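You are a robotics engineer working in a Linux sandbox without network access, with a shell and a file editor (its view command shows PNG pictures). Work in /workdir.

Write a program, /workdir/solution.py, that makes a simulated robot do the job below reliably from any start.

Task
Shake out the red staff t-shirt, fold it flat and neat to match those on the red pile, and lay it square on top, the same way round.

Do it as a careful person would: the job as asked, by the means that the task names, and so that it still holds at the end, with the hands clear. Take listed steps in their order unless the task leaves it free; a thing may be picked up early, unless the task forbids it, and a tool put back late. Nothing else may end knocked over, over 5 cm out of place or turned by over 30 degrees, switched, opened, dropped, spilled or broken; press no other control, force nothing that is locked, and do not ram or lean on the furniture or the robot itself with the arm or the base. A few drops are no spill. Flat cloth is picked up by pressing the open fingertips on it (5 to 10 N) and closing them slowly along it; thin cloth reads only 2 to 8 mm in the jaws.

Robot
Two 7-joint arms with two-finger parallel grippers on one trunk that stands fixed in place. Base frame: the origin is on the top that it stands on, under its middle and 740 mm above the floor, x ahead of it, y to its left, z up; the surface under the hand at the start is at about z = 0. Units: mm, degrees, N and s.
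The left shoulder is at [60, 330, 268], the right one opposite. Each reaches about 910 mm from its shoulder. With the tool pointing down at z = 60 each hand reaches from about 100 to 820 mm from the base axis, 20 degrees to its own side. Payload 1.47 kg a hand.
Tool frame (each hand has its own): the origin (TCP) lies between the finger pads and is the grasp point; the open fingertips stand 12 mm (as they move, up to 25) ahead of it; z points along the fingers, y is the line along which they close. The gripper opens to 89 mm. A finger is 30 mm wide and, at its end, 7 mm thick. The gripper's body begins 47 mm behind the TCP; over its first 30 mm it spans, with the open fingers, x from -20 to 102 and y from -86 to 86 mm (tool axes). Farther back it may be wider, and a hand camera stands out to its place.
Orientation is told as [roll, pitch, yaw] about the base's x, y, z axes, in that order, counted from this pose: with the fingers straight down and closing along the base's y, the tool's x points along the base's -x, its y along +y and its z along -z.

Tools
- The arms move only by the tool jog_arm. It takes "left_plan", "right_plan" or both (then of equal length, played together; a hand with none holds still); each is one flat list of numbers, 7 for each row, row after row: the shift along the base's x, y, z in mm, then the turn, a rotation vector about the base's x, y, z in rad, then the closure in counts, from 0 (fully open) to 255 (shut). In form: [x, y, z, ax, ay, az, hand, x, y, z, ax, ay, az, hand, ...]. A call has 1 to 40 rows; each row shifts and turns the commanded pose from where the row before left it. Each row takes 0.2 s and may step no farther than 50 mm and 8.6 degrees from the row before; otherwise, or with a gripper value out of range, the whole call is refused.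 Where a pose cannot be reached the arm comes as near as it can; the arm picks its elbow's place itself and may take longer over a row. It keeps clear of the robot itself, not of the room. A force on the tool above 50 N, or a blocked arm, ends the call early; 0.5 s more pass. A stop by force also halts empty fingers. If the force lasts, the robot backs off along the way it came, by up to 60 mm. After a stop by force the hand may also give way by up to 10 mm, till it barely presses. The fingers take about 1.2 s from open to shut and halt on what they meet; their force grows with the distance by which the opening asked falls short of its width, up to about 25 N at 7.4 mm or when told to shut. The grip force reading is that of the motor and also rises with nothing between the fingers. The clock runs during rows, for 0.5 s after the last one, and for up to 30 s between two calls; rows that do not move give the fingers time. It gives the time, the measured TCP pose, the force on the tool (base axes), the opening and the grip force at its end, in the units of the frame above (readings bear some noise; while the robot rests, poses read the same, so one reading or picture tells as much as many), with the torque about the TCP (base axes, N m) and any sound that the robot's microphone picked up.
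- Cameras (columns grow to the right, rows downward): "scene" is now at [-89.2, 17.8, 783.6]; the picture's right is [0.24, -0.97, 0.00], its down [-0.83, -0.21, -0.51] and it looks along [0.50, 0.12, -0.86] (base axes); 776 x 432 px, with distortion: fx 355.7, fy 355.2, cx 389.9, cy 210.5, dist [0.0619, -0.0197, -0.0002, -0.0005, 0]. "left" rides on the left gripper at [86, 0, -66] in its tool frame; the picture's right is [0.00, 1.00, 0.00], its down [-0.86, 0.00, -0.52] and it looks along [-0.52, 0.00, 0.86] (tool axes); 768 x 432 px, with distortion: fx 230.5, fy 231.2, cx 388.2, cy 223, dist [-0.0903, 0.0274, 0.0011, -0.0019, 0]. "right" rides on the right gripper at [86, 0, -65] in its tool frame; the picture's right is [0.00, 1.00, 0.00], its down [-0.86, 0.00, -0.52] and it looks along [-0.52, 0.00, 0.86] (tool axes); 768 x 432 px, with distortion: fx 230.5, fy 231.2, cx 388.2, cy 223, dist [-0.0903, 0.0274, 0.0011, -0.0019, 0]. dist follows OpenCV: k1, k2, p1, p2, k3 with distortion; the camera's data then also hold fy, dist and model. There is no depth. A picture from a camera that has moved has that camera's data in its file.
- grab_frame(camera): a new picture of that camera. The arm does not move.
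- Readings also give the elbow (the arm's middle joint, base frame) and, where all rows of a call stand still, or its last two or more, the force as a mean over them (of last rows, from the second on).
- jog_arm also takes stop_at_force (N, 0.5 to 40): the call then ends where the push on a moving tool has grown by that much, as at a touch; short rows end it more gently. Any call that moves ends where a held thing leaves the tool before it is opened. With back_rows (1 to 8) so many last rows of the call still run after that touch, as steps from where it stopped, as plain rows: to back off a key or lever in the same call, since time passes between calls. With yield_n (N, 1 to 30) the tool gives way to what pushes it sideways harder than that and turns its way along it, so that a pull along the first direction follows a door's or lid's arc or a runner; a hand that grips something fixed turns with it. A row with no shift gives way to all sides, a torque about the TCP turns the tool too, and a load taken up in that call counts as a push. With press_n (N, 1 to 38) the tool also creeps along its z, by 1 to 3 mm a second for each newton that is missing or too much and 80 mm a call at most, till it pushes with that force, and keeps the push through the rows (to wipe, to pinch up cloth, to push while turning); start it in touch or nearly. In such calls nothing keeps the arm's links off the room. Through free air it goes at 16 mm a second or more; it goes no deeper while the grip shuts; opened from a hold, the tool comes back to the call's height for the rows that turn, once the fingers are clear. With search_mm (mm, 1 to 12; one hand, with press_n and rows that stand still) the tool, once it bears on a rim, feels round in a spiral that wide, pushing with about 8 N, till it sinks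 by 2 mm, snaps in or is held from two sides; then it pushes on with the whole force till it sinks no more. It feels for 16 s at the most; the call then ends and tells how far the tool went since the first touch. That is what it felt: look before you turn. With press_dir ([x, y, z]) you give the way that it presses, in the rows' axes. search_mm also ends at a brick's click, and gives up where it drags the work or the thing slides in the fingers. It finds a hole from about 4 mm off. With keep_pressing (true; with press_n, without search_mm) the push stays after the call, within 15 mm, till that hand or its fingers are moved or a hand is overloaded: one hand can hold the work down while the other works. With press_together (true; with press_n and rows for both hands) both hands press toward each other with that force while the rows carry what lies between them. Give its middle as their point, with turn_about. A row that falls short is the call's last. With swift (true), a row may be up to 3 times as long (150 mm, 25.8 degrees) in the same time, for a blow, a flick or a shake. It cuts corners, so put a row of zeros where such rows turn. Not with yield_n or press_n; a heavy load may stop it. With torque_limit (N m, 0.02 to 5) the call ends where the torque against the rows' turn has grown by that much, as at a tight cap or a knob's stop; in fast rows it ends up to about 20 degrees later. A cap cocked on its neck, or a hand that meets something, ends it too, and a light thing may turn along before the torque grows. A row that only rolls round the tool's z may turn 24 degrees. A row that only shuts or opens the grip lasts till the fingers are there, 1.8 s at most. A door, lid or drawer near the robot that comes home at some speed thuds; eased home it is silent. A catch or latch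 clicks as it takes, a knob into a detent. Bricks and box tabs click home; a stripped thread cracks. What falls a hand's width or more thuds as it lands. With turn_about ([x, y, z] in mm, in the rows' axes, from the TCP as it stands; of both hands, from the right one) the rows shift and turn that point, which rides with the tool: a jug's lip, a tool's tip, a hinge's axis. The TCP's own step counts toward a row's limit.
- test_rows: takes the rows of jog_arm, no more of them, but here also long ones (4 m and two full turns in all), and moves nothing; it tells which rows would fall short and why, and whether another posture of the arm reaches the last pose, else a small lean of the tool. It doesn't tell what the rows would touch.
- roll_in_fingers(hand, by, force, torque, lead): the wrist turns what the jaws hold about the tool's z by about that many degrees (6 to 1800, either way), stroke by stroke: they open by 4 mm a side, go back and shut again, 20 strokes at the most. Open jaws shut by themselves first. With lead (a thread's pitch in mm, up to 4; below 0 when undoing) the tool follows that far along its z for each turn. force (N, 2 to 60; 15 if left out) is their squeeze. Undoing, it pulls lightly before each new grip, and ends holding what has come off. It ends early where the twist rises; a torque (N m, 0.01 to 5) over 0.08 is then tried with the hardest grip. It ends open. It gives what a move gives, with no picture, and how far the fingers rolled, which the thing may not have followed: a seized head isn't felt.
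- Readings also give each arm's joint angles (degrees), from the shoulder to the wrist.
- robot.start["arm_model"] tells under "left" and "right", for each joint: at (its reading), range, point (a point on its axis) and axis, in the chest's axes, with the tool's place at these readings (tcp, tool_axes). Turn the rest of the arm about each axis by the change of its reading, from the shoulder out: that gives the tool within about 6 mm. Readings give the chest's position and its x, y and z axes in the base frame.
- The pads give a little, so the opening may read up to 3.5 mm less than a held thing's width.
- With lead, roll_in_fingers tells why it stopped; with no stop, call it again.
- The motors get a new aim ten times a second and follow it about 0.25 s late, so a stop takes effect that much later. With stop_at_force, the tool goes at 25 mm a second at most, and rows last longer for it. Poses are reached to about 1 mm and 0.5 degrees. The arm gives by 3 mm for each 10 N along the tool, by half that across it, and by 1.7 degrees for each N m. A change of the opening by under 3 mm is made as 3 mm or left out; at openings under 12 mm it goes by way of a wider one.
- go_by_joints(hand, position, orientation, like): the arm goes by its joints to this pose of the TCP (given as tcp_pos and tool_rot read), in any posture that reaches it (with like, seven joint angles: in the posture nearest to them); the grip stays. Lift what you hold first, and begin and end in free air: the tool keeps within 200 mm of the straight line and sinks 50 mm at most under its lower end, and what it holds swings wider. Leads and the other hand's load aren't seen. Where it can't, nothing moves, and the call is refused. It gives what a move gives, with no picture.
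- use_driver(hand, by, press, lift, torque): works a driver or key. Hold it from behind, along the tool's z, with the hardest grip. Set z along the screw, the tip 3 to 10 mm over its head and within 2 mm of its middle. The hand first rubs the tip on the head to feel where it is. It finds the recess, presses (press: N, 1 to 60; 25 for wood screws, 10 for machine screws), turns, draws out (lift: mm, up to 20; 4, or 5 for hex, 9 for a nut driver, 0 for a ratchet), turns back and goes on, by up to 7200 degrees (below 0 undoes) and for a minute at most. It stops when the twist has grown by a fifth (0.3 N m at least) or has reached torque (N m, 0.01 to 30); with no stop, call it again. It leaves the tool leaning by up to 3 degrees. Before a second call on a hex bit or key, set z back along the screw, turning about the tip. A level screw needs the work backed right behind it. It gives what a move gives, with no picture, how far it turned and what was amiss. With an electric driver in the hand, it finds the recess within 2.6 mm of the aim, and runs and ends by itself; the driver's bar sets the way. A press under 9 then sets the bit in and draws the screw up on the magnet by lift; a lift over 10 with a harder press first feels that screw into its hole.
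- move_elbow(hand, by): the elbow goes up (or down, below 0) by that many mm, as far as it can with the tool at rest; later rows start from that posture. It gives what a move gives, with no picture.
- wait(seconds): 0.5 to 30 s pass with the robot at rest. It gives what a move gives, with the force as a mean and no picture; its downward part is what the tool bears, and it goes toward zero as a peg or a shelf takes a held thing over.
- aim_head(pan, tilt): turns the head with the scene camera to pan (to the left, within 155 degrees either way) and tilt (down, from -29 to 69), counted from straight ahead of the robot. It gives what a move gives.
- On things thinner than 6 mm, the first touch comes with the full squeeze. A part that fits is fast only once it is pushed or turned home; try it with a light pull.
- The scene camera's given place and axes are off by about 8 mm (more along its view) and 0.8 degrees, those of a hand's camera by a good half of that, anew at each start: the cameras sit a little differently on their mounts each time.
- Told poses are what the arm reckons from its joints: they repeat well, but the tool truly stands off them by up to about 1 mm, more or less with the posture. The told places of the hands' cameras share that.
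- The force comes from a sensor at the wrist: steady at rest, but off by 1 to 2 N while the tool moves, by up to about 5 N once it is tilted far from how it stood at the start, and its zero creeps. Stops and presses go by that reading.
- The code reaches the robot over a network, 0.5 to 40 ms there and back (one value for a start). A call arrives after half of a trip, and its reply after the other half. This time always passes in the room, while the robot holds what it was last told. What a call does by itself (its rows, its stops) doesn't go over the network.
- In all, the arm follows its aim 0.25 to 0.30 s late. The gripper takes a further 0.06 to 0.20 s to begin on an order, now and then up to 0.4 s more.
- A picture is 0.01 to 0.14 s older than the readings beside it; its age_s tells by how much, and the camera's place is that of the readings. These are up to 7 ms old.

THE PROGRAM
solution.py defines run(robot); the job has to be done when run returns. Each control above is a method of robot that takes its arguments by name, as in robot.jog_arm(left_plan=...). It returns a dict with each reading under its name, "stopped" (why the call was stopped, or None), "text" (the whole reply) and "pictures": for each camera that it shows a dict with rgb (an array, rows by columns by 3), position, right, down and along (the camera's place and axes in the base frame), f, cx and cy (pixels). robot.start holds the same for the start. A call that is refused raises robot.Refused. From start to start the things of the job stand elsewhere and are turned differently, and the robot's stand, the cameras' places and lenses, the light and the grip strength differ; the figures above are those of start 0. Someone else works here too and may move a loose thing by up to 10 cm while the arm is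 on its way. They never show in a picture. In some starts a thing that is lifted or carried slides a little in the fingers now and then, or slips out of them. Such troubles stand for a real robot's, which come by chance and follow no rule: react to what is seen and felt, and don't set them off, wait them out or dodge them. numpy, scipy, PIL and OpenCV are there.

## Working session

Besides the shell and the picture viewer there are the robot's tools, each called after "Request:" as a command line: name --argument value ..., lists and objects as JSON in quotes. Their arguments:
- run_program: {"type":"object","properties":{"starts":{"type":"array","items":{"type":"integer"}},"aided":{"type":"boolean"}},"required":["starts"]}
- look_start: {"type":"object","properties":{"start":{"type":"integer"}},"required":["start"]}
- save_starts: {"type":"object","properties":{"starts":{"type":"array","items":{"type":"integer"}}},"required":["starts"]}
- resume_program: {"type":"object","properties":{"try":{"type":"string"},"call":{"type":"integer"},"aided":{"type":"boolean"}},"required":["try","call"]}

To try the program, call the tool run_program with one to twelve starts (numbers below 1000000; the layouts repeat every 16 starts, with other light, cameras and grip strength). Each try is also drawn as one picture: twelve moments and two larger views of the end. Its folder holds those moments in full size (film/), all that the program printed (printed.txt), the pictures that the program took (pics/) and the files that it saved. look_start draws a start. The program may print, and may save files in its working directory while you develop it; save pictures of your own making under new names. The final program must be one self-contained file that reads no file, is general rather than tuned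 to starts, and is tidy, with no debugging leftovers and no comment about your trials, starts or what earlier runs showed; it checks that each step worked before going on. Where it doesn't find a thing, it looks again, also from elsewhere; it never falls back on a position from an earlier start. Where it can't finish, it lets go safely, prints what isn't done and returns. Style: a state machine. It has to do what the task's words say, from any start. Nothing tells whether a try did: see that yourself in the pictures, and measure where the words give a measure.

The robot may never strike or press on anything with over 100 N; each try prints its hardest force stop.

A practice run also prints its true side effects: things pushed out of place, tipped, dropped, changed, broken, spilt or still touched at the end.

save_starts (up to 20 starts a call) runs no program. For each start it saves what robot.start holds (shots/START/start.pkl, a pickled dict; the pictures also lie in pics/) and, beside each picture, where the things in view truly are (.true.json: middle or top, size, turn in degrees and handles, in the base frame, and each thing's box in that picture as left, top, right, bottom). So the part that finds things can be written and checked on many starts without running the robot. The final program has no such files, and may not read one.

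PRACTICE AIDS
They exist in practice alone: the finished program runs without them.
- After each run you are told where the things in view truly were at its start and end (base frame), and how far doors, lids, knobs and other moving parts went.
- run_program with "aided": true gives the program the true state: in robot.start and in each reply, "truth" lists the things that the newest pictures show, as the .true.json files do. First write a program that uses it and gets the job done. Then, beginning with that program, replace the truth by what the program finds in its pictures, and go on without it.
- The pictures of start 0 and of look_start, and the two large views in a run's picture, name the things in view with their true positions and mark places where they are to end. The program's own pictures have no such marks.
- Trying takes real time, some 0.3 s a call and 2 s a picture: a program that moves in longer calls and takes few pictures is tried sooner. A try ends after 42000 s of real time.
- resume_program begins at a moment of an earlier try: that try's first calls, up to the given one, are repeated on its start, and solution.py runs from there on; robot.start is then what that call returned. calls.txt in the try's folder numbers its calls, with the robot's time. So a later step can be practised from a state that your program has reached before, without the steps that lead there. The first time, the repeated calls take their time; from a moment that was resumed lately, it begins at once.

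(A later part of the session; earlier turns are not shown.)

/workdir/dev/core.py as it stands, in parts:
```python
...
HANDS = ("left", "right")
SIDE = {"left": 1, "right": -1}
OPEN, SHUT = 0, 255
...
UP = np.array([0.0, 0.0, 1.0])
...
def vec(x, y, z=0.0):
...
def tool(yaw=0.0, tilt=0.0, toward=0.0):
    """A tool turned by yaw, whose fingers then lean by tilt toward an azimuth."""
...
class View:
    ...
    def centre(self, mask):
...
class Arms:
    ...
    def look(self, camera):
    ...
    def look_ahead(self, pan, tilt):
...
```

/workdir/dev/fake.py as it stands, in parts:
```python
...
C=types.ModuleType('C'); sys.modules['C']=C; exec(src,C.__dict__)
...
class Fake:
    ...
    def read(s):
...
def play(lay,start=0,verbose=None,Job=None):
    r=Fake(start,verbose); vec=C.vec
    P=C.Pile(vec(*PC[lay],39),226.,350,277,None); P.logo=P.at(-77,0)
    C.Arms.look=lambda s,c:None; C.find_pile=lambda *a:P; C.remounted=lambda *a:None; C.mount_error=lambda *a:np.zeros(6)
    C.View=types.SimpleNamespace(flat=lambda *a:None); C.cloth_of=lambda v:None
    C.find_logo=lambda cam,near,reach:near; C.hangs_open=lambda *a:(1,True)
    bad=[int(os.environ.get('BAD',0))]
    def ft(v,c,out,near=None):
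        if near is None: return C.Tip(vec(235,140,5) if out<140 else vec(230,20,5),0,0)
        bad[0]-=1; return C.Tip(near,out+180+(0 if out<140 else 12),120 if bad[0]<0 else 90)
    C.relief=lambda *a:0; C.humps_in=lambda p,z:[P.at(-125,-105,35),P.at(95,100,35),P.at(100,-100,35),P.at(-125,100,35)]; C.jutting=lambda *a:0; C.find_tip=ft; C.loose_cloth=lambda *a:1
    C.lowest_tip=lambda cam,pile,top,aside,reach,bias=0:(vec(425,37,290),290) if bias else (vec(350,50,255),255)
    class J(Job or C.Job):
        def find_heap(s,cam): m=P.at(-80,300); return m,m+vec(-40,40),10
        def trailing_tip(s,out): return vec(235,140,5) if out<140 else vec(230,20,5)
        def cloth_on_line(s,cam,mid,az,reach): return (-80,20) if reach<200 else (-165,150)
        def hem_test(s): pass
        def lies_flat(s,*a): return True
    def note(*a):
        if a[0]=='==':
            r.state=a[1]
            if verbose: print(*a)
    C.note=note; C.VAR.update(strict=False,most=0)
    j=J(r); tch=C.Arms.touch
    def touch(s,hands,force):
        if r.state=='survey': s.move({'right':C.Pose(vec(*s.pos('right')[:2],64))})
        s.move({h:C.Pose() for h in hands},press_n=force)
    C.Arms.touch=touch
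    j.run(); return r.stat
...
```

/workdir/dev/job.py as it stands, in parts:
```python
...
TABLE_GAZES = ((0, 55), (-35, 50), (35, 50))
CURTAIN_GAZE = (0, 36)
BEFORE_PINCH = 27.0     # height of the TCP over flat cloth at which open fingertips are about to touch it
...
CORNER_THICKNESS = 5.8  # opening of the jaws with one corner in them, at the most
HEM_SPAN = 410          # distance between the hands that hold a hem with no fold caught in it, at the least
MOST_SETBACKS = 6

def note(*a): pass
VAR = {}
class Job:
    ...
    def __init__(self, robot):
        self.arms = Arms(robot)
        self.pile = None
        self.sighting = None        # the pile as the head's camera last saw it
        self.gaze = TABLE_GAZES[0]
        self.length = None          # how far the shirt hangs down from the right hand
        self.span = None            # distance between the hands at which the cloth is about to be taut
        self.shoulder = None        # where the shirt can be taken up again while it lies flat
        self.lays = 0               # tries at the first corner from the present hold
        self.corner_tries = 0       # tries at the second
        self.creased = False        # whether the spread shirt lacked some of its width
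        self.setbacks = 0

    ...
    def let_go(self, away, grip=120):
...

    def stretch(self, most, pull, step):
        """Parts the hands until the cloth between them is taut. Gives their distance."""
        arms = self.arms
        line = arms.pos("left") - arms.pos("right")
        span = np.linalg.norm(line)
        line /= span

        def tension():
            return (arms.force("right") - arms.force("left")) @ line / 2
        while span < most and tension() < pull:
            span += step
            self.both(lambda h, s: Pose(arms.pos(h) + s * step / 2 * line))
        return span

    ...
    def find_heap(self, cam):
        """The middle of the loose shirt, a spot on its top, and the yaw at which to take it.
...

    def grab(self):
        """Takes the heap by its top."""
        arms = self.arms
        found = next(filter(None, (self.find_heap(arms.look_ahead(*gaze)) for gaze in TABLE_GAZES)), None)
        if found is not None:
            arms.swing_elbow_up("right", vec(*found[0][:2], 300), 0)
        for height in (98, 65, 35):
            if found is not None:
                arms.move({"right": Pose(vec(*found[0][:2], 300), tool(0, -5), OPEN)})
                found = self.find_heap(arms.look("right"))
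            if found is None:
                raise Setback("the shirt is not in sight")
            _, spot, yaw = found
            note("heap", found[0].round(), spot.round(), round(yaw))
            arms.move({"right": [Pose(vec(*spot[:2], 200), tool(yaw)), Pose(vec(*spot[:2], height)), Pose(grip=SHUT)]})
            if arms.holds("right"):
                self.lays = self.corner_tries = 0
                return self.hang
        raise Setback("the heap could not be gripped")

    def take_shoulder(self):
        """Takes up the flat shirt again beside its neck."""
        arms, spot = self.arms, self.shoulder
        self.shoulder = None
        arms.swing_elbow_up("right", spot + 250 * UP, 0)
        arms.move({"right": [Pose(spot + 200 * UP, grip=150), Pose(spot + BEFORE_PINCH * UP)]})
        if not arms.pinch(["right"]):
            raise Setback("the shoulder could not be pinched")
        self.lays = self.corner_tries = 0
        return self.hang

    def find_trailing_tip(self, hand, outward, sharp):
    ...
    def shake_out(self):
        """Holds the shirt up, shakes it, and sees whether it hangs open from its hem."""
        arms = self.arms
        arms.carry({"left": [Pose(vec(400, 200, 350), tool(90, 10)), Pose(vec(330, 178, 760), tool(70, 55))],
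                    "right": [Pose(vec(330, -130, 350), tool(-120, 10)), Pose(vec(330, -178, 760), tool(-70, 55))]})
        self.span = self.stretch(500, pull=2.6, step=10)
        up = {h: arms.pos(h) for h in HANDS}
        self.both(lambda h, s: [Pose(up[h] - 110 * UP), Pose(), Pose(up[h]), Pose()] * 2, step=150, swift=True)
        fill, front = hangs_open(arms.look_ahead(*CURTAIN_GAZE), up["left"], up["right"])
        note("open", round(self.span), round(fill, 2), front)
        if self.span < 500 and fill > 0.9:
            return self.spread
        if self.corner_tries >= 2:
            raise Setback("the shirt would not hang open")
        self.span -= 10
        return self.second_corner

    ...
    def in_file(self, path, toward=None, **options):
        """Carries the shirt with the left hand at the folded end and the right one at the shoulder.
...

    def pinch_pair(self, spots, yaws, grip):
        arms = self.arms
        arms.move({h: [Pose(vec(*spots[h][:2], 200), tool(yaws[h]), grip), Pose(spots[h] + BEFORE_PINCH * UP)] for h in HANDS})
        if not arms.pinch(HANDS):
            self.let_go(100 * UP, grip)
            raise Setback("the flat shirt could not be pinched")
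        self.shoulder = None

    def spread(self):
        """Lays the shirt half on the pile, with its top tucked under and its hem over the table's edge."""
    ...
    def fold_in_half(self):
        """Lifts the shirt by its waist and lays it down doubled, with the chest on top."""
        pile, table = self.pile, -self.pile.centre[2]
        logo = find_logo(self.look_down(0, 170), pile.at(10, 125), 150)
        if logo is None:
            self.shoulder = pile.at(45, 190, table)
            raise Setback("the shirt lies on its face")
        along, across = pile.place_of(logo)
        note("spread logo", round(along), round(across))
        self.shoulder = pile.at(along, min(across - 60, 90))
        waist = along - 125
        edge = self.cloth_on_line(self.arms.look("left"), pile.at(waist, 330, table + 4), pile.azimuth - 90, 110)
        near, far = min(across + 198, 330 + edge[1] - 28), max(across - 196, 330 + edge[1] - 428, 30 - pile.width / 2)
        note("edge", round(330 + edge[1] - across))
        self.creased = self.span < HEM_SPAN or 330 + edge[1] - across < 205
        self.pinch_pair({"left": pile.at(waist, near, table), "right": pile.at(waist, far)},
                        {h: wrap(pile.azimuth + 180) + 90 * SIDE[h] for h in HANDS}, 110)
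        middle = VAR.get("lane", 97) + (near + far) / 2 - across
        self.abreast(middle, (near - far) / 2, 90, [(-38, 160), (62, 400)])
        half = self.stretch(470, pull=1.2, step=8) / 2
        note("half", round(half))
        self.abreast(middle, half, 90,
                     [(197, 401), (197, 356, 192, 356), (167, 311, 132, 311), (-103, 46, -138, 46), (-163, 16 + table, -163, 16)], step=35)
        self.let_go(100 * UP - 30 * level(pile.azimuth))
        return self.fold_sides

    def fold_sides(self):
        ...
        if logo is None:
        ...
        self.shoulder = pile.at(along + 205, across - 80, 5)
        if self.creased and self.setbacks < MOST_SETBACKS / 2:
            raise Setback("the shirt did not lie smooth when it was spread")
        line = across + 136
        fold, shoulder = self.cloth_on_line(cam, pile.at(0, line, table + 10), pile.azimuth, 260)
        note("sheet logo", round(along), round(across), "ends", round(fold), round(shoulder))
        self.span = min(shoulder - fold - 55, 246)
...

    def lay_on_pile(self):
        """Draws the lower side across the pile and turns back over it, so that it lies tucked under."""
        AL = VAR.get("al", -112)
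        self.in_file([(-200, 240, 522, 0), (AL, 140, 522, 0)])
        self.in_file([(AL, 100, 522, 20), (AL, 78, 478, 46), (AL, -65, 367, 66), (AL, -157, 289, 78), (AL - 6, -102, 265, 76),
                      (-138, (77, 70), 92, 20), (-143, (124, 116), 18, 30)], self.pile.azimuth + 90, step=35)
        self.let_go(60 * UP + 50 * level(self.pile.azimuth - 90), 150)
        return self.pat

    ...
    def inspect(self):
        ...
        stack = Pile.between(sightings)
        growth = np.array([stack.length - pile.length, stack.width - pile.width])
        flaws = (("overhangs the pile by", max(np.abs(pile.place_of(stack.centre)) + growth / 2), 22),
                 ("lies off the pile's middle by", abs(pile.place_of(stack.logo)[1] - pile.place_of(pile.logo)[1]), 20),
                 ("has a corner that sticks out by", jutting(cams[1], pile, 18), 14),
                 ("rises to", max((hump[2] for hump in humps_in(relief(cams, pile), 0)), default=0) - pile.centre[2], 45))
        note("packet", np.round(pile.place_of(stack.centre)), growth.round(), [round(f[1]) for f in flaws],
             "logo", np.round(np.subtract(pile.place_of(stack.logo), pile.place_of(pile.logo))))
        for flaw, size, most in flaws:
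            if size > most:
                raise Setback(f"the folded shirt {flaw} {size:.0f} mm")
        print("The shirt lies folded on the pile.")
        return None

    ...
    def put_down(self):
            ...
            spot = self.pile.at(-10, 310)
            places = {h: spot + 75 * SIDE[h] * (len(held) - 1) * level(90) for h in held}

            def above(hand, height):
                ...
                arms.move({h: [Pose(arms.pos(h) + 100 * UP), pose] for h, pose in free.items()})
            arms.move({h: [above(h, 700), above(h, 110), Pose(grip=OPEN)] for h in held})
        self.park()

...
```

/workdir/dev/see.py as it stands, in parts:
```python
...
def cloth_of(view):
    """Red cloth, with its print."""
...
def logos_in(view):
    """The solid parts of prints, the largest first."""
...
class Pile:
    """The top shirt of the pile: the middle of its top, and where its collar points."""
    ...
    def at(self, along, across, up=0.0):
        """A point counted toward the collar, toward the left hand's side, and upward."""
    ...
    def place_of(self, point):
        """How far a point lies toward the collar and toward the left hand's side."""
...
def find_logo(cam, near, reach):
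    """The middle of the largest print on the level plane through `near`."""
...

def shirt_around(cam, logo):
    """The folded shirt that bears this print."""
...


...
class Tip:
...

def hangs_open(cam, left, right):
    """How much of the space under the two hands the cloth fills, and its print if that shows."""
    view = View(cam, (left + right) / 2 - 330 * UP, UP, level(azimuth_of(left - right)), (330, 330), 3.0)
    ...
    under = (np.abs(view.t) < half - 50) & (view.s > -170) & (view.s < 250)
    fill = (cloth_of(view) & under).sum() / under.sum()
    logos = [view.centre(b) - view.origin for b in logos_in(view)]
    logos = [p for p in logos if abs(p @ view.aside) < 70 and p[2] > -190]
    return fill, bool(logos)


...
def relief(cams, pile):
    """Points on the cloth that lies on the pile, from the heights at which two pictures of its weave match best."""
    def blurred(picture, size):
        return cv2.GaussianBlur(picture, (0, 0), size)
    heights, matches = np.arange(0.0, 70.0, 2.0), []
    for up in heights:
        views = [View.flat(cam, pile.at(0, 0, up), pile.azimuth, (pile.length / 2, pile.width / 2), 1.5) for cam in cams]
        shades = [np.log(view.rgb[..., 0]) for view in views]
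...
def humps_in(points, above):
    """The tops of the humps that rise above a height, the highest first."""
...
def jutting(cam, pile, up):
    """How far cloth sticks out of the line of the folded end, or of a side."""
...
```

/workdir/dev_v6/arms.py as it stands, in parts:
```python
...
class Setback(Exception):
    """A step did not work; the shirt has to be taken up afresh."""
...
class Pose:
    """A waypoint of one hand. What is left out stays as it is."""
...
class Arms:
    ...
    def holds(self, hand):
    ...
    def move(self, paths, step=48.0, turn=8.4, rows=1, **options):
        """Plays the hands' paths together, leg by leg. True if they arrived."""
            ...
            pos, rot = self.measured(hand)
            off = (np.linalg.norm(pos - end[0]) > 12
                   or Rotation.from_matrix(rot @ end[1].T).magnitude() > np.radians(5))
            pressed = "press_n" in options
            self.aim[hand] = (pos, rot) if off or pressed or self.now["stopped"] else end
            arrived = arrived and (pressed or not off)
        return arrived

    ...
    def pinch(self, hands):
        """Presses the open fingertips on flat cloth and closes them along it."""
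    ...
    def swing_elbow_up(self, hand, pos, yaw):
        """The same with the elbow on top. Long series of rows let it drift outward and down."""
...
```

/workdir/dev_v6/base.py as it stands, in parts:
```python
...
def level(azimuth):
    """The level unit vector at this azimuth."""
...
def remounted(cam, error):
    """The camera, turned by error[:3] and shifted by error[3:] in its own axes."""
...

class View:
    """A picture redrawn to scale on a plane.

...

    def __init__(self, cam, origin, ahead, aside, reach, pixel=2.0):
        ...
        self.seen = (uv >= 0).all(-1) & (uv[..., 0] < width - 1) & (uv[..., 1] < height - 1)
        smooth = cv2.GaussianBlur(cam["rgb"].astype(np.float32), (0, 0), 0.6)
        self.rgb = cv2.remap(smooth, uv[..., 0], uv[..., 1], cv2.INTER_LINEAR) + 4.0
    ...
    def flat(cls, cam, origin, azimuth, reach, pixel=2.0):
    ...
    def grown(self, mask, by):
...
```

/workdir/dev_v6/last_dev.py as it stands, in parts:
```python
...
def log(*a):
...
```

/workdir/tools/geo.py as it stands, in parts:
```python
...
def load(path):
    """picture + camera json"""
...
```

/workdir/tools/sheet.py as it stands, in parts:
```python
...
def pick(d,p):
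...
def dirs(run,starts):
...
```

```bash
cd /workdir && cat tools/pk.py; grep -h "^packet" runs/040_start*/log.txt; for d in runs/040_start*; do awk '/== inspect/{f=1} f&&/pic right/{print; exit}' $d/log.txt | cut -c1-400; done; ls runs/040_start220 runs/029_start200; cat runs/029_start200/printed.txt | tail -5
```

```text
"""true corners of finished packets in pile axes"""
import sys; sys.path[:0]=['/workdir/tools','/workdir/dev']
from sheet import *
for d in dirs(sys.argv[1],'all'):
    L=open(d+'/log.txt').read()
    if '== inspect' not in L: continue
    m=re.search(r'pic right own (.*) neck (.*) top (.*) corners (\[\[.*?\]\])(.*)',L[L.rindex('== inspect'):])
    if not m: continue
    P=Pile(vec(*PC[layout(d)],39),226.,372,286,None); f=lambda p:'(%4d %4d %2d)'%(*P.place_of(np.array(p,float)),p[2])
    print(d.split('start')[1],'top',m.group(3),'neck',f(eval(m.group(2))),'C',*map(f,eval(m.group(4))),'own',*map(f,eval(m.group(1))),m.group(5))
packet [2. 2.] [11.  9.] [7, 1, 4, 40] logo [21.  1.]
packet [4. 2.] [12. 15.] [10, 1, 3, 32] logo [18.  1.]
packet [ 2. -2.] [ 3. 14.] [9, 4, 6, 34] logo [14. -4.]
packet [0. 3.] [9. 5.] [6, 7, 4, 36] logo [12. -7.]
packet [2. 1.] [10. 12.] [7, 5, 6, 34] logo [12. -5.]
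packet [-3.  3.] [15.  3.] [11, 4, 6, 36] logo [10. -4.]
packet [ 3. -2.] [ 2. 18.] [11, 5, 7, 34] logo [18. -5.]
packet [3. 4.] [6. 7.] [7, 1, 8, 36] logo [16.  1.]
packet [-1.  3.] [14. 12.] [10, 3, 10, 38] logo [25. -3.]
packet [5. 2.] [7. 5.] [8, 5, 4, 34] logo [30.  5.]
packet [3. 5.] [ 9. 13.] [11, 1, 12, 38] logo [24.  1.]
packet [4. 2.] [ 8. 13.] [9, 6, 8, 34] logo [12.  6.]
  pic right own [[518, -319, 43], [455, -259, 49], [548, -311, 51], [513, -234, 40]] neck [454, -352, 41] top 79.0 corners [[598, -7, 46], [357, -242, 49], [555, -443, 57], [786, -198, 63]] open 0.29 centre [580.0, -221.0, 50.0]
  pic right own [[495, -320, 41], [426, -228, 53], [502, -276, 49], [484, -195, 40]] neck [418, -327, 41] top 70.0 corners [[560, 25, 60], [323, -206, 38], [531, -412, 51], [752, -152, 52]] open 0.3 centre [542.0, -187.0, 50.0]
  pic right own [[504, -322, 41], [434, -253, 41], [574, -277, 49], [515, -264, 40]] neck [453, -349, 41] top 70.0 corners [[587, -14, 46], [374, -230, 42], [555, -445, 57], [788, -199, 50]] open 0.29 centre [582.0, -225.0, 50.0]
  pic right own [[462, -323, 52], [391, -272, 52], [544, -308, 48], [465, -306, 40]] neck [422, -376, 41] top 80.0 corners [[568, -40, 57], [346, -265, 58], [526, -469, 54], [745, -220, 58]] open 0.28 centre [549.0, -255.0, 51.0]
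  pic right own [[397, -342, 44], [309, -288, 41], [483, -309, 48], [379, -296, 40]] neck [336, -371, 41] top 72.0 corners [[494, -37, 52], [266, -270, 55], [460, -485, 51], [679, -219, 70]] open 0.29 centre [477.0, -254.0, 50.0]
  pic right own [[471, -256, 41], [380, -231, 41], [530, -259, 49], [485, -217, 40]] neck [428, -320, 41] top 71.0 corners [[565, 23, 54], [339, -204, 54], [523, -405, 60], [756, -137, 58]] open 0.29 centre [549.0, -183.0, 51.0]
  pic right own [[447, -348, 42], [359, -270, 41], [495, -291, 51], [431, -259, 40]] neck [378, -347, 41] top 71.0 corners [[529, -6, 58], [291, -237, 57], [501, -451, 44], [711, -187, 60]] open 0.29 centre [509.0, -224.0, 50.0]
  pic right own [[496, -323, 42], [417, -270, 41], [583, -292, 49], [483, -259, 40]] neck [433, -337, 41] top 76.0 corners [[603, -7, 54], [362, -231, 44], [554, -450, 48], [776, -185, 57]] open 0.29 centre [577.0, -223.0, 50.0]
  pic right own [[482, -346, 45], [398, -278, 45], [516, -328, 54], [466, -286, 40]] neck [411, -380, 45] top 75.0 corners [[567, -48, 55], [326, -270, 60], [529, -483, 35], [746, -207, 66]] open 0.3 centre [547.0, -258.0, 51.0]
  pic right own [[480, -317, 41], [414, -224, 52], [513, -253, 52], [457, -211, 40]] neck [405, -322, 41] top 71.0 corners [[562, 25, 59], [321, -212, 40], [524, -418, 43], [739, -168, 60]] open 0.29 centre [537.0, -192.0, 50.0]
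  pic right own [[483, -313, 49], [431, -230, 44], [494, -278, 47], [470, -197, 40]] neck [414, -335, 40] top 72.0 corners [[559, 25, 61], [316, -212, 42], [525, -416, 44], [736, -149, 61]] open 0.3 centre [539.0, -188.0, 50.0]
  pic right own [[415, -393, 41], [351, -280, 52], [453, -336, 45], [398, -277, 40]] neck [340, -381, 41] top 72.0 corners [[492, -40, 50], [252, -277, 62], [461, -480, 54], [670, -213, 66]] open 0.3 centre [471.0, -254.0, 50.0]
runs/029_start200:
calls.txt
film
film.png
log.txt
pics
printed.txt
solution.py

runs/040_start220:
calls.txt
film
film.png
log.txt
pics
printed.txt
solution.py
The shirt lies folded on the pile.
```

```bash
cd /workdir && cat dev/exp.py; ls shots | head; cat shots/0/pics/*scene*.true.json | head -80
```

```text
"""dev wrapper: logging, truth"""
import sys,time
sys.path[:0]=['/workdir/tools']
import numpy as np
from lib0 import log,which,aim,lean
class Spy:
    def __init__(s,r): s.r=r; s.start=r.start; s.Refused=r.Refused; s.T=None; s.t=0; s.npic=3
    def __getattr__(s,n):
        f=getattr(s.r,n)
        def g(**k):
            d=f(**k)
            if n=='grab_frame':
                t=d.get('truth') or []
                t=t.get('things',t) if isinstance(t,dict) else t
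                t=[x for x in t if x['name'].startswith('red')]
                if t: s.T=t=t[0]; log('  pic',k['camera'],'own',np.array(t['own_corners']).astype(int).tolist(),'neck',np.array(t['neck']).astype(int).tolist(),'top',t['top_z'],'corners',np.array(t['corners']).astype(int).tolist(),'open',t.get('lies_open'),'centre',t.get('centre'))
                else: log('  pic',k['camera'])
            elif n!='test_rows':
                s.t=d['time']; I=lambda x:[int(round(v)) for v in x]
                log(f"{n[:3]} t={d['time']}",*[f"{h[0].upper()}{I(d[h+'_tcp_pos'])}{I(d[h+'_tool_rot'])} F{d[h+'_force']} w{d[h+'_width']}" for h in('left','right')],d['stopped'] or '')
                log('    q',*[I(d[h+'_joint angles']) for h in('left','right')])
                for l in d['text'].splitlines():
                    if 'short' in l or 'reach' in l: log('   !!',l[:300])
            return d
        return g
def drive(job,state,most=30):
    for _ in range(most):
        if state is None: break
        log('==',state.__name__)
        try: state=state()
        except Exception as e:
            import traceback; log(traceback.format_exc()); print('END in',state.__name__,repr(e)); break
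0
1
10
11
12
13
14
15
2
3
{"time_s": 0.0, "things": [{"name": "red staff t-shirt", "centre": [350.0, 86.0, 46.0], "corners": [[235.0, 126.0, 72.0], [300.0, -44.0, 15.0], [470.0, 57.0, 5.0], [434.0, 180.0, 10.0]], "top_z": 142.0, "own_corners": [[355.0, -21.0, 2.0], [357.0, 16.0, 1.0], [428.0, 18.0, 30.0], [416.0, 12.0, 4.0]], "lies_open": 0.12, "neck": [344.0, 148.0, 80.0], "box": [359, 178, 456, 256]}, {"name": "folded staff t-shirt", "centre": [538.0, -194.0, 29.0], "size": [286.0, 372.0, 20.0], "yaw": 136.0, "tilt": 0, "foot_top_z": [20.0, 39.0], "box": [445, 120, 611, 251]}, {"name": "folded staff t-shirt", "centre": [537.0, -201.0, 9.0], "size": [286.0, 372.0, 20.0], "yaw": 134.0, "tilt": 0, "foot_top_z": [-4.0, 22.0], "box": [458, 175, 597, 252]}]}
```

```bash
cd /workdir && cp -r dev dev_v7 && python - <<'E'
import re
def sub(path,old,new,n=1):
    s=open(path).read(); assert s.count(old)>=1,(path,old); assert n==0 or s.count(old)==n,(old,s.count(old)); open(path,'w').write(s.replace(old,new))
# ---- see
sub('dev/see.py','''def shirt_around(cam, logo):''','''def find_collar(cam, logo, azimuth):
    """The lowest point of the neckline, which shows as a dark arc beyond the print."""
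    view = View.flat(cam, logo + 190 * level(azimuth), azimuth, (80, 130), 1.0)
    shade = blurred(np.log(view.rgb[..., 0]), 1.2)
    dark = np.clip(blurred(shade, 4) - shade, -0.03, 0.03) * ~view.grown(~view.red, 5)
    arcs = [cv2.ellipse(np.zeros((70, 161), np.float32), (80, depth + 5), (half, depth), 0, 200, 340, 1, 2)
            for half in (64, 70, 76) for depth in (66, 76)]
    match = np.max([cv2.matchTemplate(dark, arc / arc.sum(), cv2.TM_CCORR) for arc in arcs], 0)
    row, column = np.unravel_index(match.argmax(), match.shape)
    return view.points[row + 5, column + 80] if match.max() > COLLAR_Q else None


def shirt_around(cam, logo):''')
sub('dev/see.py','''    def blurred(picture, size):
        return cv2.GaussianBlur(picture, (0, 0), size)
''','')
sub('dev/base.py','''class View:''','''def blurred(picture, size):
    return cv2.GaussianBlur(picture, (0, 0), size)


class View:''')
sub('dev/base.py','cv2.GaussianBlur(cam["rgb"].astype(np.float32), (0, 0), 0.6)','blurred(cam["rgb"].astype(np.float32), 0.6)')
E
cat dev/x.py | head -20
cat > dev/t16.py <<'E'
import sys; sys.path[:0]=['/workdir/tools','/workdir/dev']
from sheet import *
import x
def score(cam,logo,az):
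    view = View.flat(cam, logo + 190 * level(az), az, (80, 130), 1.0)
    shade = blurred(np.log(view.rgb[..., 0]), 1.2)
    dark = np.clip(blurred(shade, 4) - shade, -0.03, 0.03) * ~view.grown(~view.red, 5)
    arcs = [cv2.ellipse(np.zeros((70, 161), np.float32), (80, depth + 5), (half, depth), 0, 200, 340, 1, 2) for half in (64, 70, 76) for depth in (66, 76)]
    match = np.max([cv2.matchTemplate(dark, arc / arc.sum(), cv2.TM_CCORR) for arc in arcs], 0)
    return match.max()*1000
for run in sys.argv[1:]:
  for d in dirs(run,'all'):
    L=open(d+'/log.txt').read()
    if '== inspect' not in L: continue
    m=[l for l in L.splitlines() if l.startswith('pile')][-1]; n=[float(x) for x in re.findall(r'-?\d+\.\d*',m)]; err=np.array(n[9:15])/[57,57,57,1,1,1]
    P=Pile(np.array(n[:3]),n[3],n[4],n[5],np.array(n[6:9])); o=[]
    for st,z in (('fold_sides:right:0',P.at(-60,105,8)),('inspect:right:0',P.at(-60,0,22)),('inspect:right:1',P.at(-60,0,22))):
        f=pick(d,st)
        if not f: continue
        cam=remounted(load(f),err); logo=find_logo(cam,z,120)
        if logo is None: continue
        a=P.azimuth
        o.append([round(v) for v in (score(cam,logo,a),score(cam,logo+380*level(a),a+180),score(cam,logo+110*level(a)-190*level(a+90),a+90))])
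    print(d[5:],o)
E
python dev/t16.py 029 030 040
```

```text
"""helpers for resumed experiments"""
import sys
sys.path[:0]=['/workdir/dev','/workdir/tools']
from core import *
from exp import Spy,log,drive
PC={'A':(538,-194),'B':(574,-229),'C':(538,-265),'D':(467,-265),'E':(503,-229)}
def resumed(robot,lay,shut=HANDS):
    sp=Spy(robot); j=Job(sp); j.sp=sp
    j.pile=Pile(vec(*PC[lay],39),226.,365.,280.,None)
    for h in shut: j.arms.grip[h]=SHUT
    return j
def pair(c,heading,half,z,yaw,grip=None,lean_in=0):
    def f(h,s):
        p=vec(c[0],c[1],z)+s*half*level(heading+90)
        y=heading+(yaw[h] if isinstance(yaw,dict) else s*yaw)
        R=reaching(h,p,y)
        if lean_in: R=tool(0,lean_in,heading-90*s)@TOOL_DOWN.T@R
        return Pose(p,R,grip)
    return f
def go(j,*fs,**k):Traceback (most recent call last):
  File "/workdir/dev/t16.py", line 23, in <module>
    o.append([round(v) for v in (score(cam,logo,a),score(cam,logo+380*level(a),a+180),score(cam,logo+110*level(a)-190*level(a+90),a+90))])
                                 ~~~~~^^^^^^^^^^^^
  File "/workdir/dev/t16.py", line 6, in score
    shade = blurred(np.log(view.rgb[..., 0]), 1.2)
            ^^^^^^^
NameError: name 'blurred' is not defined
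```

```bash
cd /workdir && python dev/build.py dev && python dev/t16.py 029 030 040
```

```text
029_start200 [[23, 7, 9], [23, 8, 8], [17, 7, 8]]
029_start201 [[25, 9, 9], [23, 10, 9], [16, 11, 10]]
029_start202 [[25, 9, 10], [21, 8, 9], [14, 8, 8]]
029_start203 [[22, 11, 12], [24, 7, 7], [19, 6, 9]]
029_start204 [[23, 8, 9], [23, 7, 8], [13, 6, 7]]
029_start205 [[24, 11, 9], [24, 9, 7], [10, 8, 9]]
029_start206 [[24, 8, 10], [24, 9, 7], [17, 8, 6]]
029_start207 [[17, 16, 10], [22, 9, 10], [15, 8, 8]]
029_start208 [[21, 9, 11], [22, 9, 6], [19, 5, 7]]
029_start209 [[23, 6, 14], [24, 7, 8], [21, 8, 7]]
029_start210 [[24, 8, 10], [25, 9, 8], [17, 7, 9]]
029_start211 [[24, 8, 9], [22, 7, 8], [13, 6, 6]]
030_start176 [[24, 10, 11], [24, 7, 7], [14, 7, 9]]
030_start177 [[25, 11, 9], [19, 9, 8], [13, 10, 9]]
030_start178 [[23, 6, 10], [21, 7, 7], [13, 7, 8]]
030_start179 [[24, 13, 13], [18, 7, 12], [10, 8, 8]]
030_start180 [[24, 6, 10], [24, 8, 7], [11, 7, 7]]
030_start181 [[22, 11, 11], [23, 8, 9], [16, 7, 8]]
030_start182 [[22, 13, 9], [16, 9, 8], [15, 10, 11]]
030_start183 [[24, 11, 10], [19, 9, 7], [15, 6, 7]]
030_start184 [[21, 7, 12], [20, 7, 7], [6, 6, 7]]
030_start185 [[21, 10, 10], [16, 13, 15], [13, 9, 13]]
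030_start186 [[22, 11, 8], [20, 10, 7], [15, 7, 7]]
030_start187 [[22, 10, 12], [23, 12, 9], [19, 7, 9]]
040_start220 [[18, 6, 9], [23, 7, 8], [13, 6, 8]]
040_start224 [[24, 7, 9], [23, 8, 7], [15, 7, 8]]
040_start225 [[22, 7, 8], [23, 8, 8], [14, 7, 7]]
040_start226 [[24, 10, 9], [24, 8, 9], [17, 8, 8]]
040_start227 [[22, 7, 7], [25, 8, 8], [18, 7, 7]]
040_start228 [[22, 7, 7], [23, 8, 6], [14, 7, 6]]
040_start234 [[21, 6, 8], [23, 8, 9], [14, 7, 8]]
040_start241 [[24, 10, 12], [24, 10, 8], [16, 6, 7]]
040_start242 [[22, 7, 9], [23, 7, 7], [22, 8, 7]]
040_start245 [[21, 7, 9], [19, 8, 9], [12, 7, 8]]
040_start246 [[23, 8, 10], [25, 8, 7], [14, 7, 7]]
040_start249 [[22, 8, 9], [23, 7, 7], [20, 6, 9]]
```

```bash
cd /workdir && python - <<'E'
def sub(path,old,new,n=1):
    s=open(path).read(); assert s.count(old)==n,(old,s.count(old)); open(path,'w').write(s.replace(old,new))
sub('dev/see.py','COLLAR_Q','0.0135')
# ---- arms
sub('dev/arms.py','''            off = (np.linalg.norm(pos - end[0]) > 12
                   or Rotation.from_matrix(rot @ end[1].T).magnitude() > np.radians(5))
            pressed = "press_n" in options
            self.aim[hand] = (pos, rot) if off or pressed or self.now["stopped"] else end
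            arrived = arrived and (pressed or not off)
''','''            swing = np.degrees(Rotation.from_matrix(rot @ end[1].T).magnitude())
            off = max(np.linalg.norm(pos - end[0]) / 12, swing / 5)
            pressed = "press_n" in options
            self.aim[hand] = (pos, rot) if off > 1 or pressed or self.now["stopped"] else end
            arrived = arrived and (pressed or off < 2)
''')
J='dev/job.py'
sub(J,'''HEM_SPAN = 410          # distance between the hands that hold a hem with no fold caught in it, at the least
''','')
sub(J,'''        self.shoulder = None        # where the shirt can be taken up again while it lies flat
''','''        self.handle = None          # where the shirt can be taken up again while it lies flat
''')
sub(J,'''        self.creased = False        # whether the spread shirt lacked some of its width
''','')
s=open(J).read().replace('self.shoulder','self.handle').replace('take_shoulder','take_up'); open(J,'w').write(s)
sub(J,'''        for height in (98, 65, 35):
            if found is not None:''','''        for height in (98, 65, BEFORE_PINCH + 15):
            if found is not None:''')
sub(J,'''            arms.move({"right": [Pose(vec(*spot[:2], 200), tool(yaw)), Pose(vec(*spot[:2], height)), Pose(grip=SHUT)]})
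            if arms.holds("right"):
''','''            arms.move({"right": [Pose(vec(*spot[:2], 200), tool(yaw), OPEN if height > 50 else 125), Pose(vec(*spot[:2], height))]})
            if height > 50:
                arms.move({"right": Pose(grip=SHUT)})
            if arms.holds("right") or height < 50 and arms.pinch(["right"]):
''')
sub(J,'''        """Takes up the flat shirt again beside its neck."""
        arms, spot = self.arms, self.handle
        self.handle = None
        arms.swing_elbow_up("right", spot + 250 * UP, 0)
        arms.move({"right": [Pose(spot + 200 * UP, grip=150), Pose(spot + BEFORE_PINCH * UP)]})
        if not arms.pinch(["right"]):
            raise Setback("the shoulder could not be pinched")
        self.lays = self.corner_tries = 0
        return self.hang
''','''        """Takes up the flat shirt again near its neck."""
        arms, spot = self.arms, self.handle
        self.handle = None
        arms.swing_elbow_up("right", spot + 250 * UP, 0)
        self.pinch_flat({"right": spot}, {"right": 0}, VAR.get("takegrip", 130))
        self.lays = self.corner_tries = 0
        return self.hang
''')
sub(J,'''    def pinch_pair(self, spots, yaws, grip):
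        arms = self.arms
        arms.move({h: [Pose(vec(*spots[h][:2], 200), tool(yaws[h]), grip), Pose(spots[h] + BEFORE_PINCH * UP)] for h in HANDS})
        if not arms.pinch(HANDS):
            self.let_go(100 * UP, grip)
            raise Setback("the flat shirt could not be pinched")
        self.handle = None

''','')
sub(J,'''    def stretch(self, most, pull, step):''','''    def pinch_flat(self, spots, yaws, grip):
        """Pinches flat cloth at a spot for each hand. A hand that comes up empty tries again, wider open."""
        arms, empty = self.arms, list(spots)
        for wider in (0, 20, 40):
            arms.move({h: [Pose(spots[h] + (60 if wider else 200) * UP, tool(yaws[h]), grip - wider),
                           Pose(spots[h] + BEFORE_PINCH * UP)] for h in empty})
            arms.pinch(empty)
            empty = [h for h in spots if not arms.holds(h)]
            if not empty:
                self.handle = None
                return
        self.let_go(100 * UP, grip)
        raise Setback("the flat shirt could not be pinched")

    def stretch(self, most, pull, step):''')
s=open(J).read().replace('self.pinch_pair(','self.pinch_flat('); open(J,'w').write(s)
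sub(J,'''        self.handle = pile.at(along, min(across - 60, 90))
''','''        self.handle = pile.at(along + 20, min(across - 60, 90))
''')
sub(J,'''        self.creased = self.span < HEM_SPAN or 330 + edge[1] - across < 205
''','''        if 330 + edge[1] - across < 198 and self.setbacks < MOST_SETBACKS / 2:
            raise Setback("the spread shirt lacks some of its width")
''')
sub(J,'VAR.get("lane", 97)','97')
sub(J,'''        if self.creased and self.setbacks < MOST_SETBACKS / 2:
            raise Setback("the shirt did not lie smooth when it was spread")
        line = across + 136
''','''        collar = find_collar(cam, logo, pile.azimuth)
        skew = 0 if collar is None else np.clip(pile.place_of(collar)[1] - across, -20, 35)
        line = across + 136 + 0.6 * skew
''')
sub(J,'''"ends", round(fold), round(shoulder))''','''"ends", round(fold), round(shoulder), "skew", collar is not None and round(skew))''')
sub(J,'''        AL = VAR.get("al", -112)
        self.in_file([(-200, 240, 522, 0), (AL, 140, 522, 0)])
        self.in_file([(AL, 100, 522, 20), (AL, 78, 478, 46), (AL, -65, 367, 66), (AL, -157, 289, 78), (AL - 6, -102, 265, 76),
                      (-138, (77, 70), 92, 20), (-143, (124, 116), 18, 30)], self.pile.azimuth + 90, step=35)
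''','''        self.in_file([(-200, 240, 522, 0), (-109, 140, 522, 0)])
        self.in_file([(-109, 100, 522, 20), (-109, 78, 478, 46), (-109, -65, 367, 66), (-109, -157, 289, 78),
                      (-115, -102, 265, 76), (-138, (77, 70), 92, 20), (-143, (124, 116), 18, 30)],
                     toward=self.pile.azimuth + 90, step=35)
''')
sub(J,'''        growth = np.array([stack.length - pile.length, stack.width - pile.width])
        flaws = (("overhangs the pile by", max(np.abs(pile.place_of(stack.centre)) + growth / 2), 22),
                 ("lies off the pile's middle by", abs(pile.place_of(stack.logo)[1] - pile.place_of(pile.logo)[1]), 20),
                 ("has a corner that sticks out by", jutting(cams[1], pile, 18), 14),
                 ("rises to", max((hump[2] for hump in humps_in(relief(cams, pile), 0)), default=0) - pile.centre[2], 45))
        note("packet", np.round(pile.place_of(stack.centre)), growth.round(), [round(f[1]) for f in flaws],
             "logo", np.round(np.subtract(pile.place_of(stack.logo), pile.place_of(pile.logo))))
        for flaw, size, most in flaws:
            if size > most:
                raise Setback(f"the folded shirt {flaw} {size:.0f} mm")
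''','''        collar = find_collar(cams[0], stack.logo, pile.azimuth)
        if collar is None:
            raise Setback("the folded shirt does not show its collar")
        growth = np.array([stack.length - pile.length, stack.width - pile.width])
        flaws = (("overhangs the pile by", max(np.abs(pile.place_of(stack.centre)) + growth / 2), 22),
                 ("has its collar off the middle by", abs(stack.place_of(collar)[1]), 25),
                 ("has a corner that sticks out by", jutting(cams[1], pile, 18), 14))
        note("packet", np.round(pile.place_of(stack.centre)), growth.round(), [round(f[1]) for f in flaws],
             "logo", np.round(np.subtract(pile.place_of(stack.logo), pile.place_of(pile.logo))), "collar", np.round(pile.place_of(collar)),
             "top", [round(h[2] - pile.centre[2]) for h in humps_in(relief(cams, pile), 0)[:1]])
        for flaw, size, most in flaws:
            if size > most:
                raise Setback(f"the folded shirt {flaw} {size:.0f} mm")
        if humps_in(relief(cams, pile), pile.centre[2] + 45):
            raise Setback("the folded shirt does not lie flat")
''')
sub(J,'''spot + 75 * SIDE[h]''','''spot + 135 * SIDE[h]''')
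sub(J,'''above(h, 110), Pose(grip=OPEN)]''','''above(h, 110), Pose(grip=120)]''')
E
python dev/build.py dev && grep -n "put_down" -B2 -A22 runs/040_start225/log.txt | head -5; grep -n "setback\|==" runs/040_start225/log.txt | head -60
```

```text
2:== survey
35:== grab
45:== hang
50:== first_corner
59:== hang
64:== first_corner
73:== hang
78:== first_corner
96:== second_corner
133:== shake_out
156:== spread
167:== fold_in_half
208:== fold_sides
225:== lay_on_pile
232:== pat
297:== inspect
315:setback forced from packet
316:== recover
323:== take_shoulder
334:== hang
339:== first_corner
348:== hang
353:== first_corner
362:== hang
367:== first_corner
385:== second_corner
420:== shake_out
435:== spread
446:== fold_in_half
452:setback the shirt lies on its face
453:== recover
462:== take_shoulder
471:== hang
476:== first_corner
485:== hang
490:== first_corner
508:== second_corner
515:== drop_corner
518:== hang
523:== first_corner
543:== second_corner
558:setback no corner hangs down between the hands
559:== recover
560:== drop_corner
563:== hang
568:== first_corner
588:== second_corner
623:== shake_out
662:== second_corner
687:== shake_out
706:setback the shirt would not hang open
707:== give_up
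```

```bash
cd /workdir && python - <<'E'
def sub(path,old,new,n=1):
    s=open(path).read(); assert s.count(old)==n,(old,s.count(old)); open(path,'w').write(s.replace(old,new))
J='dev/job.py'
s=open(J).read()
a=s.index('    def grab(self):'); b=s.index('    def take_up(self):')
s=s[:a]+'''    def grab(self):
        """Takes the heap by its top. Where the jaws come up empty they go lower, and at last they pinch."""
        arms = self.arms
        found = next(filter(None, (self.find_heap(arms.look_ahead(*gaze)) for gaze in TABLE_GAZES)), None)
        if found is None:
            raise Setback("the shirt is not in sight")
        arms.swing_elbow_up("right", vec(*found[0][:2], 300), 0)
        self.lays = self.corner_tries = 0
        for height in (98, 65):
            arms.move({"right": Pose(vec(*found[0][:2], 300), tool(0, -5), OPEN)})
            found = self.find_heap(arms.look("right"))
            if found is None:
                raise Setback("the shirt is no longer where it was seen")
            _, (x, y, _), yaw = found
            note("heap", found[0].round(), found[1].round(), round(yaw))
            arms.move({"right": [Pose(vec(x, y, 200), tool(yaw)), Pose(vec(x, y, height)), Pose(grip=SHUT)]})
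            if arms.holds("right"):
                return self.hang
        self.pinch_flat({"right": vec(x, y, 5)}, {"right": yaw}, 130)
        return self.hang

'''+s[b:]
open(J,'w').write(s)
sub(J,'''        fill, front = hangs_open(arms.look_ahead(*CURTAIN_GAZE), up["left"], up["right"])
        note("open", round(self.span), round(fill, 2), front)
''','''        fill = fill_under(arms.look_ahead(*CURTAIN_GAZE), up["left"], up["right"])
        note("open", round(self.span), round(fill, 2))
''')
sub('dev/see.py','''def hangs_open(cam, left, right):
    """How much of the space under the two hands the cloth fills, and its print if that shows."""''','''def fill_under(cam, left, right):
    """How much of the space under the two hands the cloth fills."""''')
sub('dev/see.py','''    fill = (cloth_of(view) & under).sum() / under.sum()
    logos = [view.centre(b) - view.origin for b in logos_in(view)]
    logos = [p for p in logos if abs(p @ view.aside) < 70 and p[2] > -190]
    return fill, bool(logos)
''','''    return cloth_of(view)[under].mean()
''')
sub('dev/fake.py','C.hangs_open=lambda *a:(1,True)','C.fill_under=lambda *a:1; C.find_collar=lambda cam,logo,az:logo+155*C.level(az)+12*C.level(az-90)')
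sub('dev/fake.py','C.humps_in=lambda p,z:[','C.humps_in=lambda p,z:[] if z>80 else [')
E
python dev/build.py dev && python dev/fake.py; for d in runs/040_start*; do echo $d $(grep -h "^open\|^edge\|^spread logo\|^setback" $d/log.txt | tr '\n' ';' | cut -c1-330); done
```

```text
The shirt lies folded on the pile.
The shirt lies folded on the pile.
The shirt lies folded on the pile.
The shirt lies folded on the pile.
The shirt lies folded on the pile.
survey         left  | e  0 z455 q1  67 m 21/7 | e  0 z455 q1  67 m 21/7 | e  0 z455 q1  67 m 21/7 | e  0 z455 q1  67 m 21/7 | e  0 z455 q1  67 m 21/7
survey         right | e  0 z481 q1  64 m  9/7 | e  0 z475 q1  66 m  9/7 | e  0 z483 q1  61 m  9/7 | e  0 z488 q1  57 m  9/7 | e  0 z486 q1  57 m  9/7
grab           right | e  0 z527 q1  55 m 43/7 | e  0 z530 q1  49 m 37/7 | e  0 z548 q1  49 m 38/7 | e  0 z557 q1  57 m 44/4 | e  0 z545 q1  56 m 44/7
hang           left  | e  0 z482 q1  39 m 27/7 | e  0 z482 q1  39 m 27/7 | e  0 z482 q1  39 m 27/7 | e  0 z482 q1  39 m 27/7 | e  0 z482 q1  39 m 27/7
hang           right | e  0 z533 q1  60 m 43/7 | e  0 z537 q1  57 m 37/7 | e  0 z553 q1  53 m 38/7 | e  0 z557 q1  57 m 45/7 | e  0 z550 q1  57 m 44/7
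first_corner   left  | e  0 z492 q1  35 m 12/4 | e  0 z492 q1  35 m 12/4 | e  0 z492 q1  35 m 12/4 | e  0 z492 q1  35 m 12/4 | e  0 z492 q1  35 m 12/4
first_corner   right | e  0 z537 q1  77 m 29/7 | e  0 z537 q1  73 m 28/7 | e  0 z538 q1  68 m 26/7 | e  0 z538 q1  69 m 26/7 | e  0 z537 q1  73 m 28/7
second_corner  left  | e  0 z448 q1  29 m 36/4 | e  0 z448 q1  29 m 36/4 | e  0 z448 q1  29 m 36/4 | e  0 z448 q1  29 m 36/4 | e  0 z448 q1  29 m 36/4
second_corner  right | e  0 z427 q1 127 m 21/7 | e  0 z430 q1 131 m 20/7 | e  0 z434 q1 121 m 15/7 | e  0 z433 q1  98 m 18/7 | e  0 z430 q1 113 m 20/7
shake_out      left  | e  0 z495 q1  21 m 50/4 | e  0 z495 q1  21 m 50/4 | e  0 z495 q1  21 m 50/4 | e  0 z495 q1  21 m 50/4 | e  0 z495 q1  21 m 50/4
shake_out      right | e  0 z494 q1  20 m 34/4 | e  0 z494 q1  20 m 34/4 | e  0 z494 q1  20 m 34/4 | e  0 z494 q1  20 m 34/4 | e  0 z494 q1  20 m 34/4
spread         left  | e  0 z524 q1  16 m 46/4 | e  0 z522 q1  16 m 54/4 | e  0 z514 q1  16 m 50/4 | e  0 z489 q1  17 m 38/4 | e  0 z510 q1  16 m 42/4
spread         right | e  0 z383 q1  31 m 26/7 | e  0 z343 q1  31 m 21/7 | e  0 z397 q1  32 m 18/7 | e  0 z418 q1  33 m 17/7 | e  0 z407 q1  32 m 22/7
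fold_in_half   left  | e  0 z545 q1  54 m 35/4 | e  0 z529 q1  58 m 43/4 | e  0 z533 q1  65 m 42/4 | e  0 z541 q1  72 m 34/4 | e  0 z542 q1  63 m 34/4
fold_in_half   right | e  0 z409 q1  23 m 29/7 | e  0 z412 q1  18 m 24/7 | e  0 z405 q1  15 m 19/7 | e  0 z477 q1  18 m 20/7 | e  0 z436 q1  21 m 25/7
fold_sides     left  | e  0 z526 q1  47 m 35/4 | e  0 z506 q1  42 m 43/4 | e  0 z509 q1  50 m 42/4 | e  0 z529 q1  65 m 35/4 | e  0 z528 q1  56 m 34/4
fold_sides     right | e  0 z545 q1  31 m 21/4 | e  0 z549 q1  26 m 21/4 | e  0 z519 q1  23 m 12/4 | e  0 z459 q1  27 m  3/4 | e  0 z514 q1  29 m 12/4
lay_on_pile    left  | e  0 z412 q1  56 m 26/7 | e  0 z348 q1  45 m 46/7 | e  0 z355 q1  50 m 50/4 | e  0 z426 q1  66 m 39/4 | e  0 z424 q1  57 m 41/4
lay_on_pile    right | e  0 z531 q1  29 m 26/4 | e  0 z537 q1  22 m 26/4 | e  0 z508 q1  14 m 15/4 | e  0 z454 q1  29 m  4/4 | e  0 z498 q1  27 m 15/4
pat            left  | e  0 z477 q1  49 m 21/4 | e  0 z519 q1  37 m 27/4 | e  0 z508 q1  40 m 25/4 | e  0 z451 q1  51 m 18/4 | e  0 z459 q1  51 m 19/4
pat            right | e  0 z432 q1  43 m 30/4 | e  0 z426 q1  36 m 29/4 | e  0 z444 q1  38 m 19/4 | e  0 z492 q1  52 m 11/4 | e  0 z466 q1  48 m 20/4
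inspect        right | e  0 z504 q1  42 m  3/7 | e  0 z504 q1  34 m  3/7 | e  0 z509 q1  36 m  1/7 | e  0 z482 q1  51 m 11/7 | e  0 z494 q1  47 m  7/7
inspect        left  | e  0 z472 q1  39 m 19/7 | e  0 z487 q1  33 m 15/7 | e  0 z480 q1  40 m 20/7 | e  0 z439 q1  58 m 18/4 | e  0 z454 q1  48 m 19/4
runs/040_start220 open 446 1.0 True;spread logo 37 146;edge 230;setback forced from packet;open 456 1.0 True;spread logo 53 126;edge 220;setback the shirt did not lie smooth when it was spread;open 386 0.93 False;spread logo None;
runs/040_start224 open 446 1.0 True;spread logo 54 135;edge 232;setback forced from packet;open 416 1.0 True;spread logo 53 129;edge 223;setback the shirt did not lie smooth when it was spread;setback the shirt slipped out of the fingers;open 376 1.0 False;spread logo None;
runs/040_start225 open 426 1.0 True;spread logo 62 136;edge 208;setback forced from packet;open 386 1.0 True;setback the shirt lies on its face;setback no corner hangs down between the hands;open 506 0.92 False;open 406 0.85 False;setback the shirt would not hang open;
runs/040_start226 open 406 1.0 True;spread logo 44 143;edge 203;setback forced from packet;open 446 1.0 True;spread logo 66 119;edge 234;setback the shirt did not lie smooth when it was spread;open 356 1.0 True;spread logo [56. 76.];
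runs/040_start227 open 436 1.0 True;spread logo 45 143;edge 229;setback forced from packet;setback a hand did not get where it was sent;open 396 1.0 True;spread logo 74 69;edge 263;setback the shirt did not lie smooth when it was spread;setback the shoulder could not be pinched;open 456 0.9 False;open 356 0.97 False;spread logo None;
runs/040_start228 open 416 1.0 True;spread logo 48 124;edge 210;setback forced from packet;open 456 1.0 True;spread logo 37 130;edge 226;setback the shirt did not lie smooth when it was spread;open 386 1.0 True;spread logo [64. 66.];
runs/040_start234 open 456 1.0 True;spread logo 51 141;edge 217;setback forced from packet;open 466 1.0 True;spread logo 42 137;edge 212;setback the shirt did not lie smooth when it was spread;open 446 0.99 True;spread logo [35. 87.];
runs/040_start241 open 436 1.0 True;spread logo 40 119;edge 224;setback forced from packet;open 416 1.0 True;spread logo 59 110;edge 218;setback the shirt did not lie smooth when it was spread;open 356 1.0 True;spread logo None;
runs/040_start242 open 416 1.0 True;spread logo 43 148;edge 219;setback forced from packet;open 416 1.0 True;spread logo 60 96;edge 235;setback the shirt did not lie smooth when it was spread;open 446 1.0 True;spread logo [ 77. 132.];
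runs/040_start245 open 416 1.0 True;spread logo 40 124;edge 241;setback forced from packet;open 386 1.0 True;spread logo 63 117;edge 228;setback the shirt did not lie smooth when it was spread;open 416 1.0 True;spread logo [ 54. 100.];
runs/040_start246 open 446 1.0 True;spread logo 49 127;edge 237;setback forced from packet;open 466 1.0 True;spread logo 57 126;edge 217;setback the shirt did not lie smooth when it was spread;open 396 0.98 False;spread logo None;
runs/040_start249 open 416 1.0 True;spread logo 60 118;edge 215;setback forced from packet;open 366 1.0 True;spread logo 72 67;edge 236;setback the shirt did not lie smooth when it was spread;open 356 1.0 False;spread logo [48. 61.];
```

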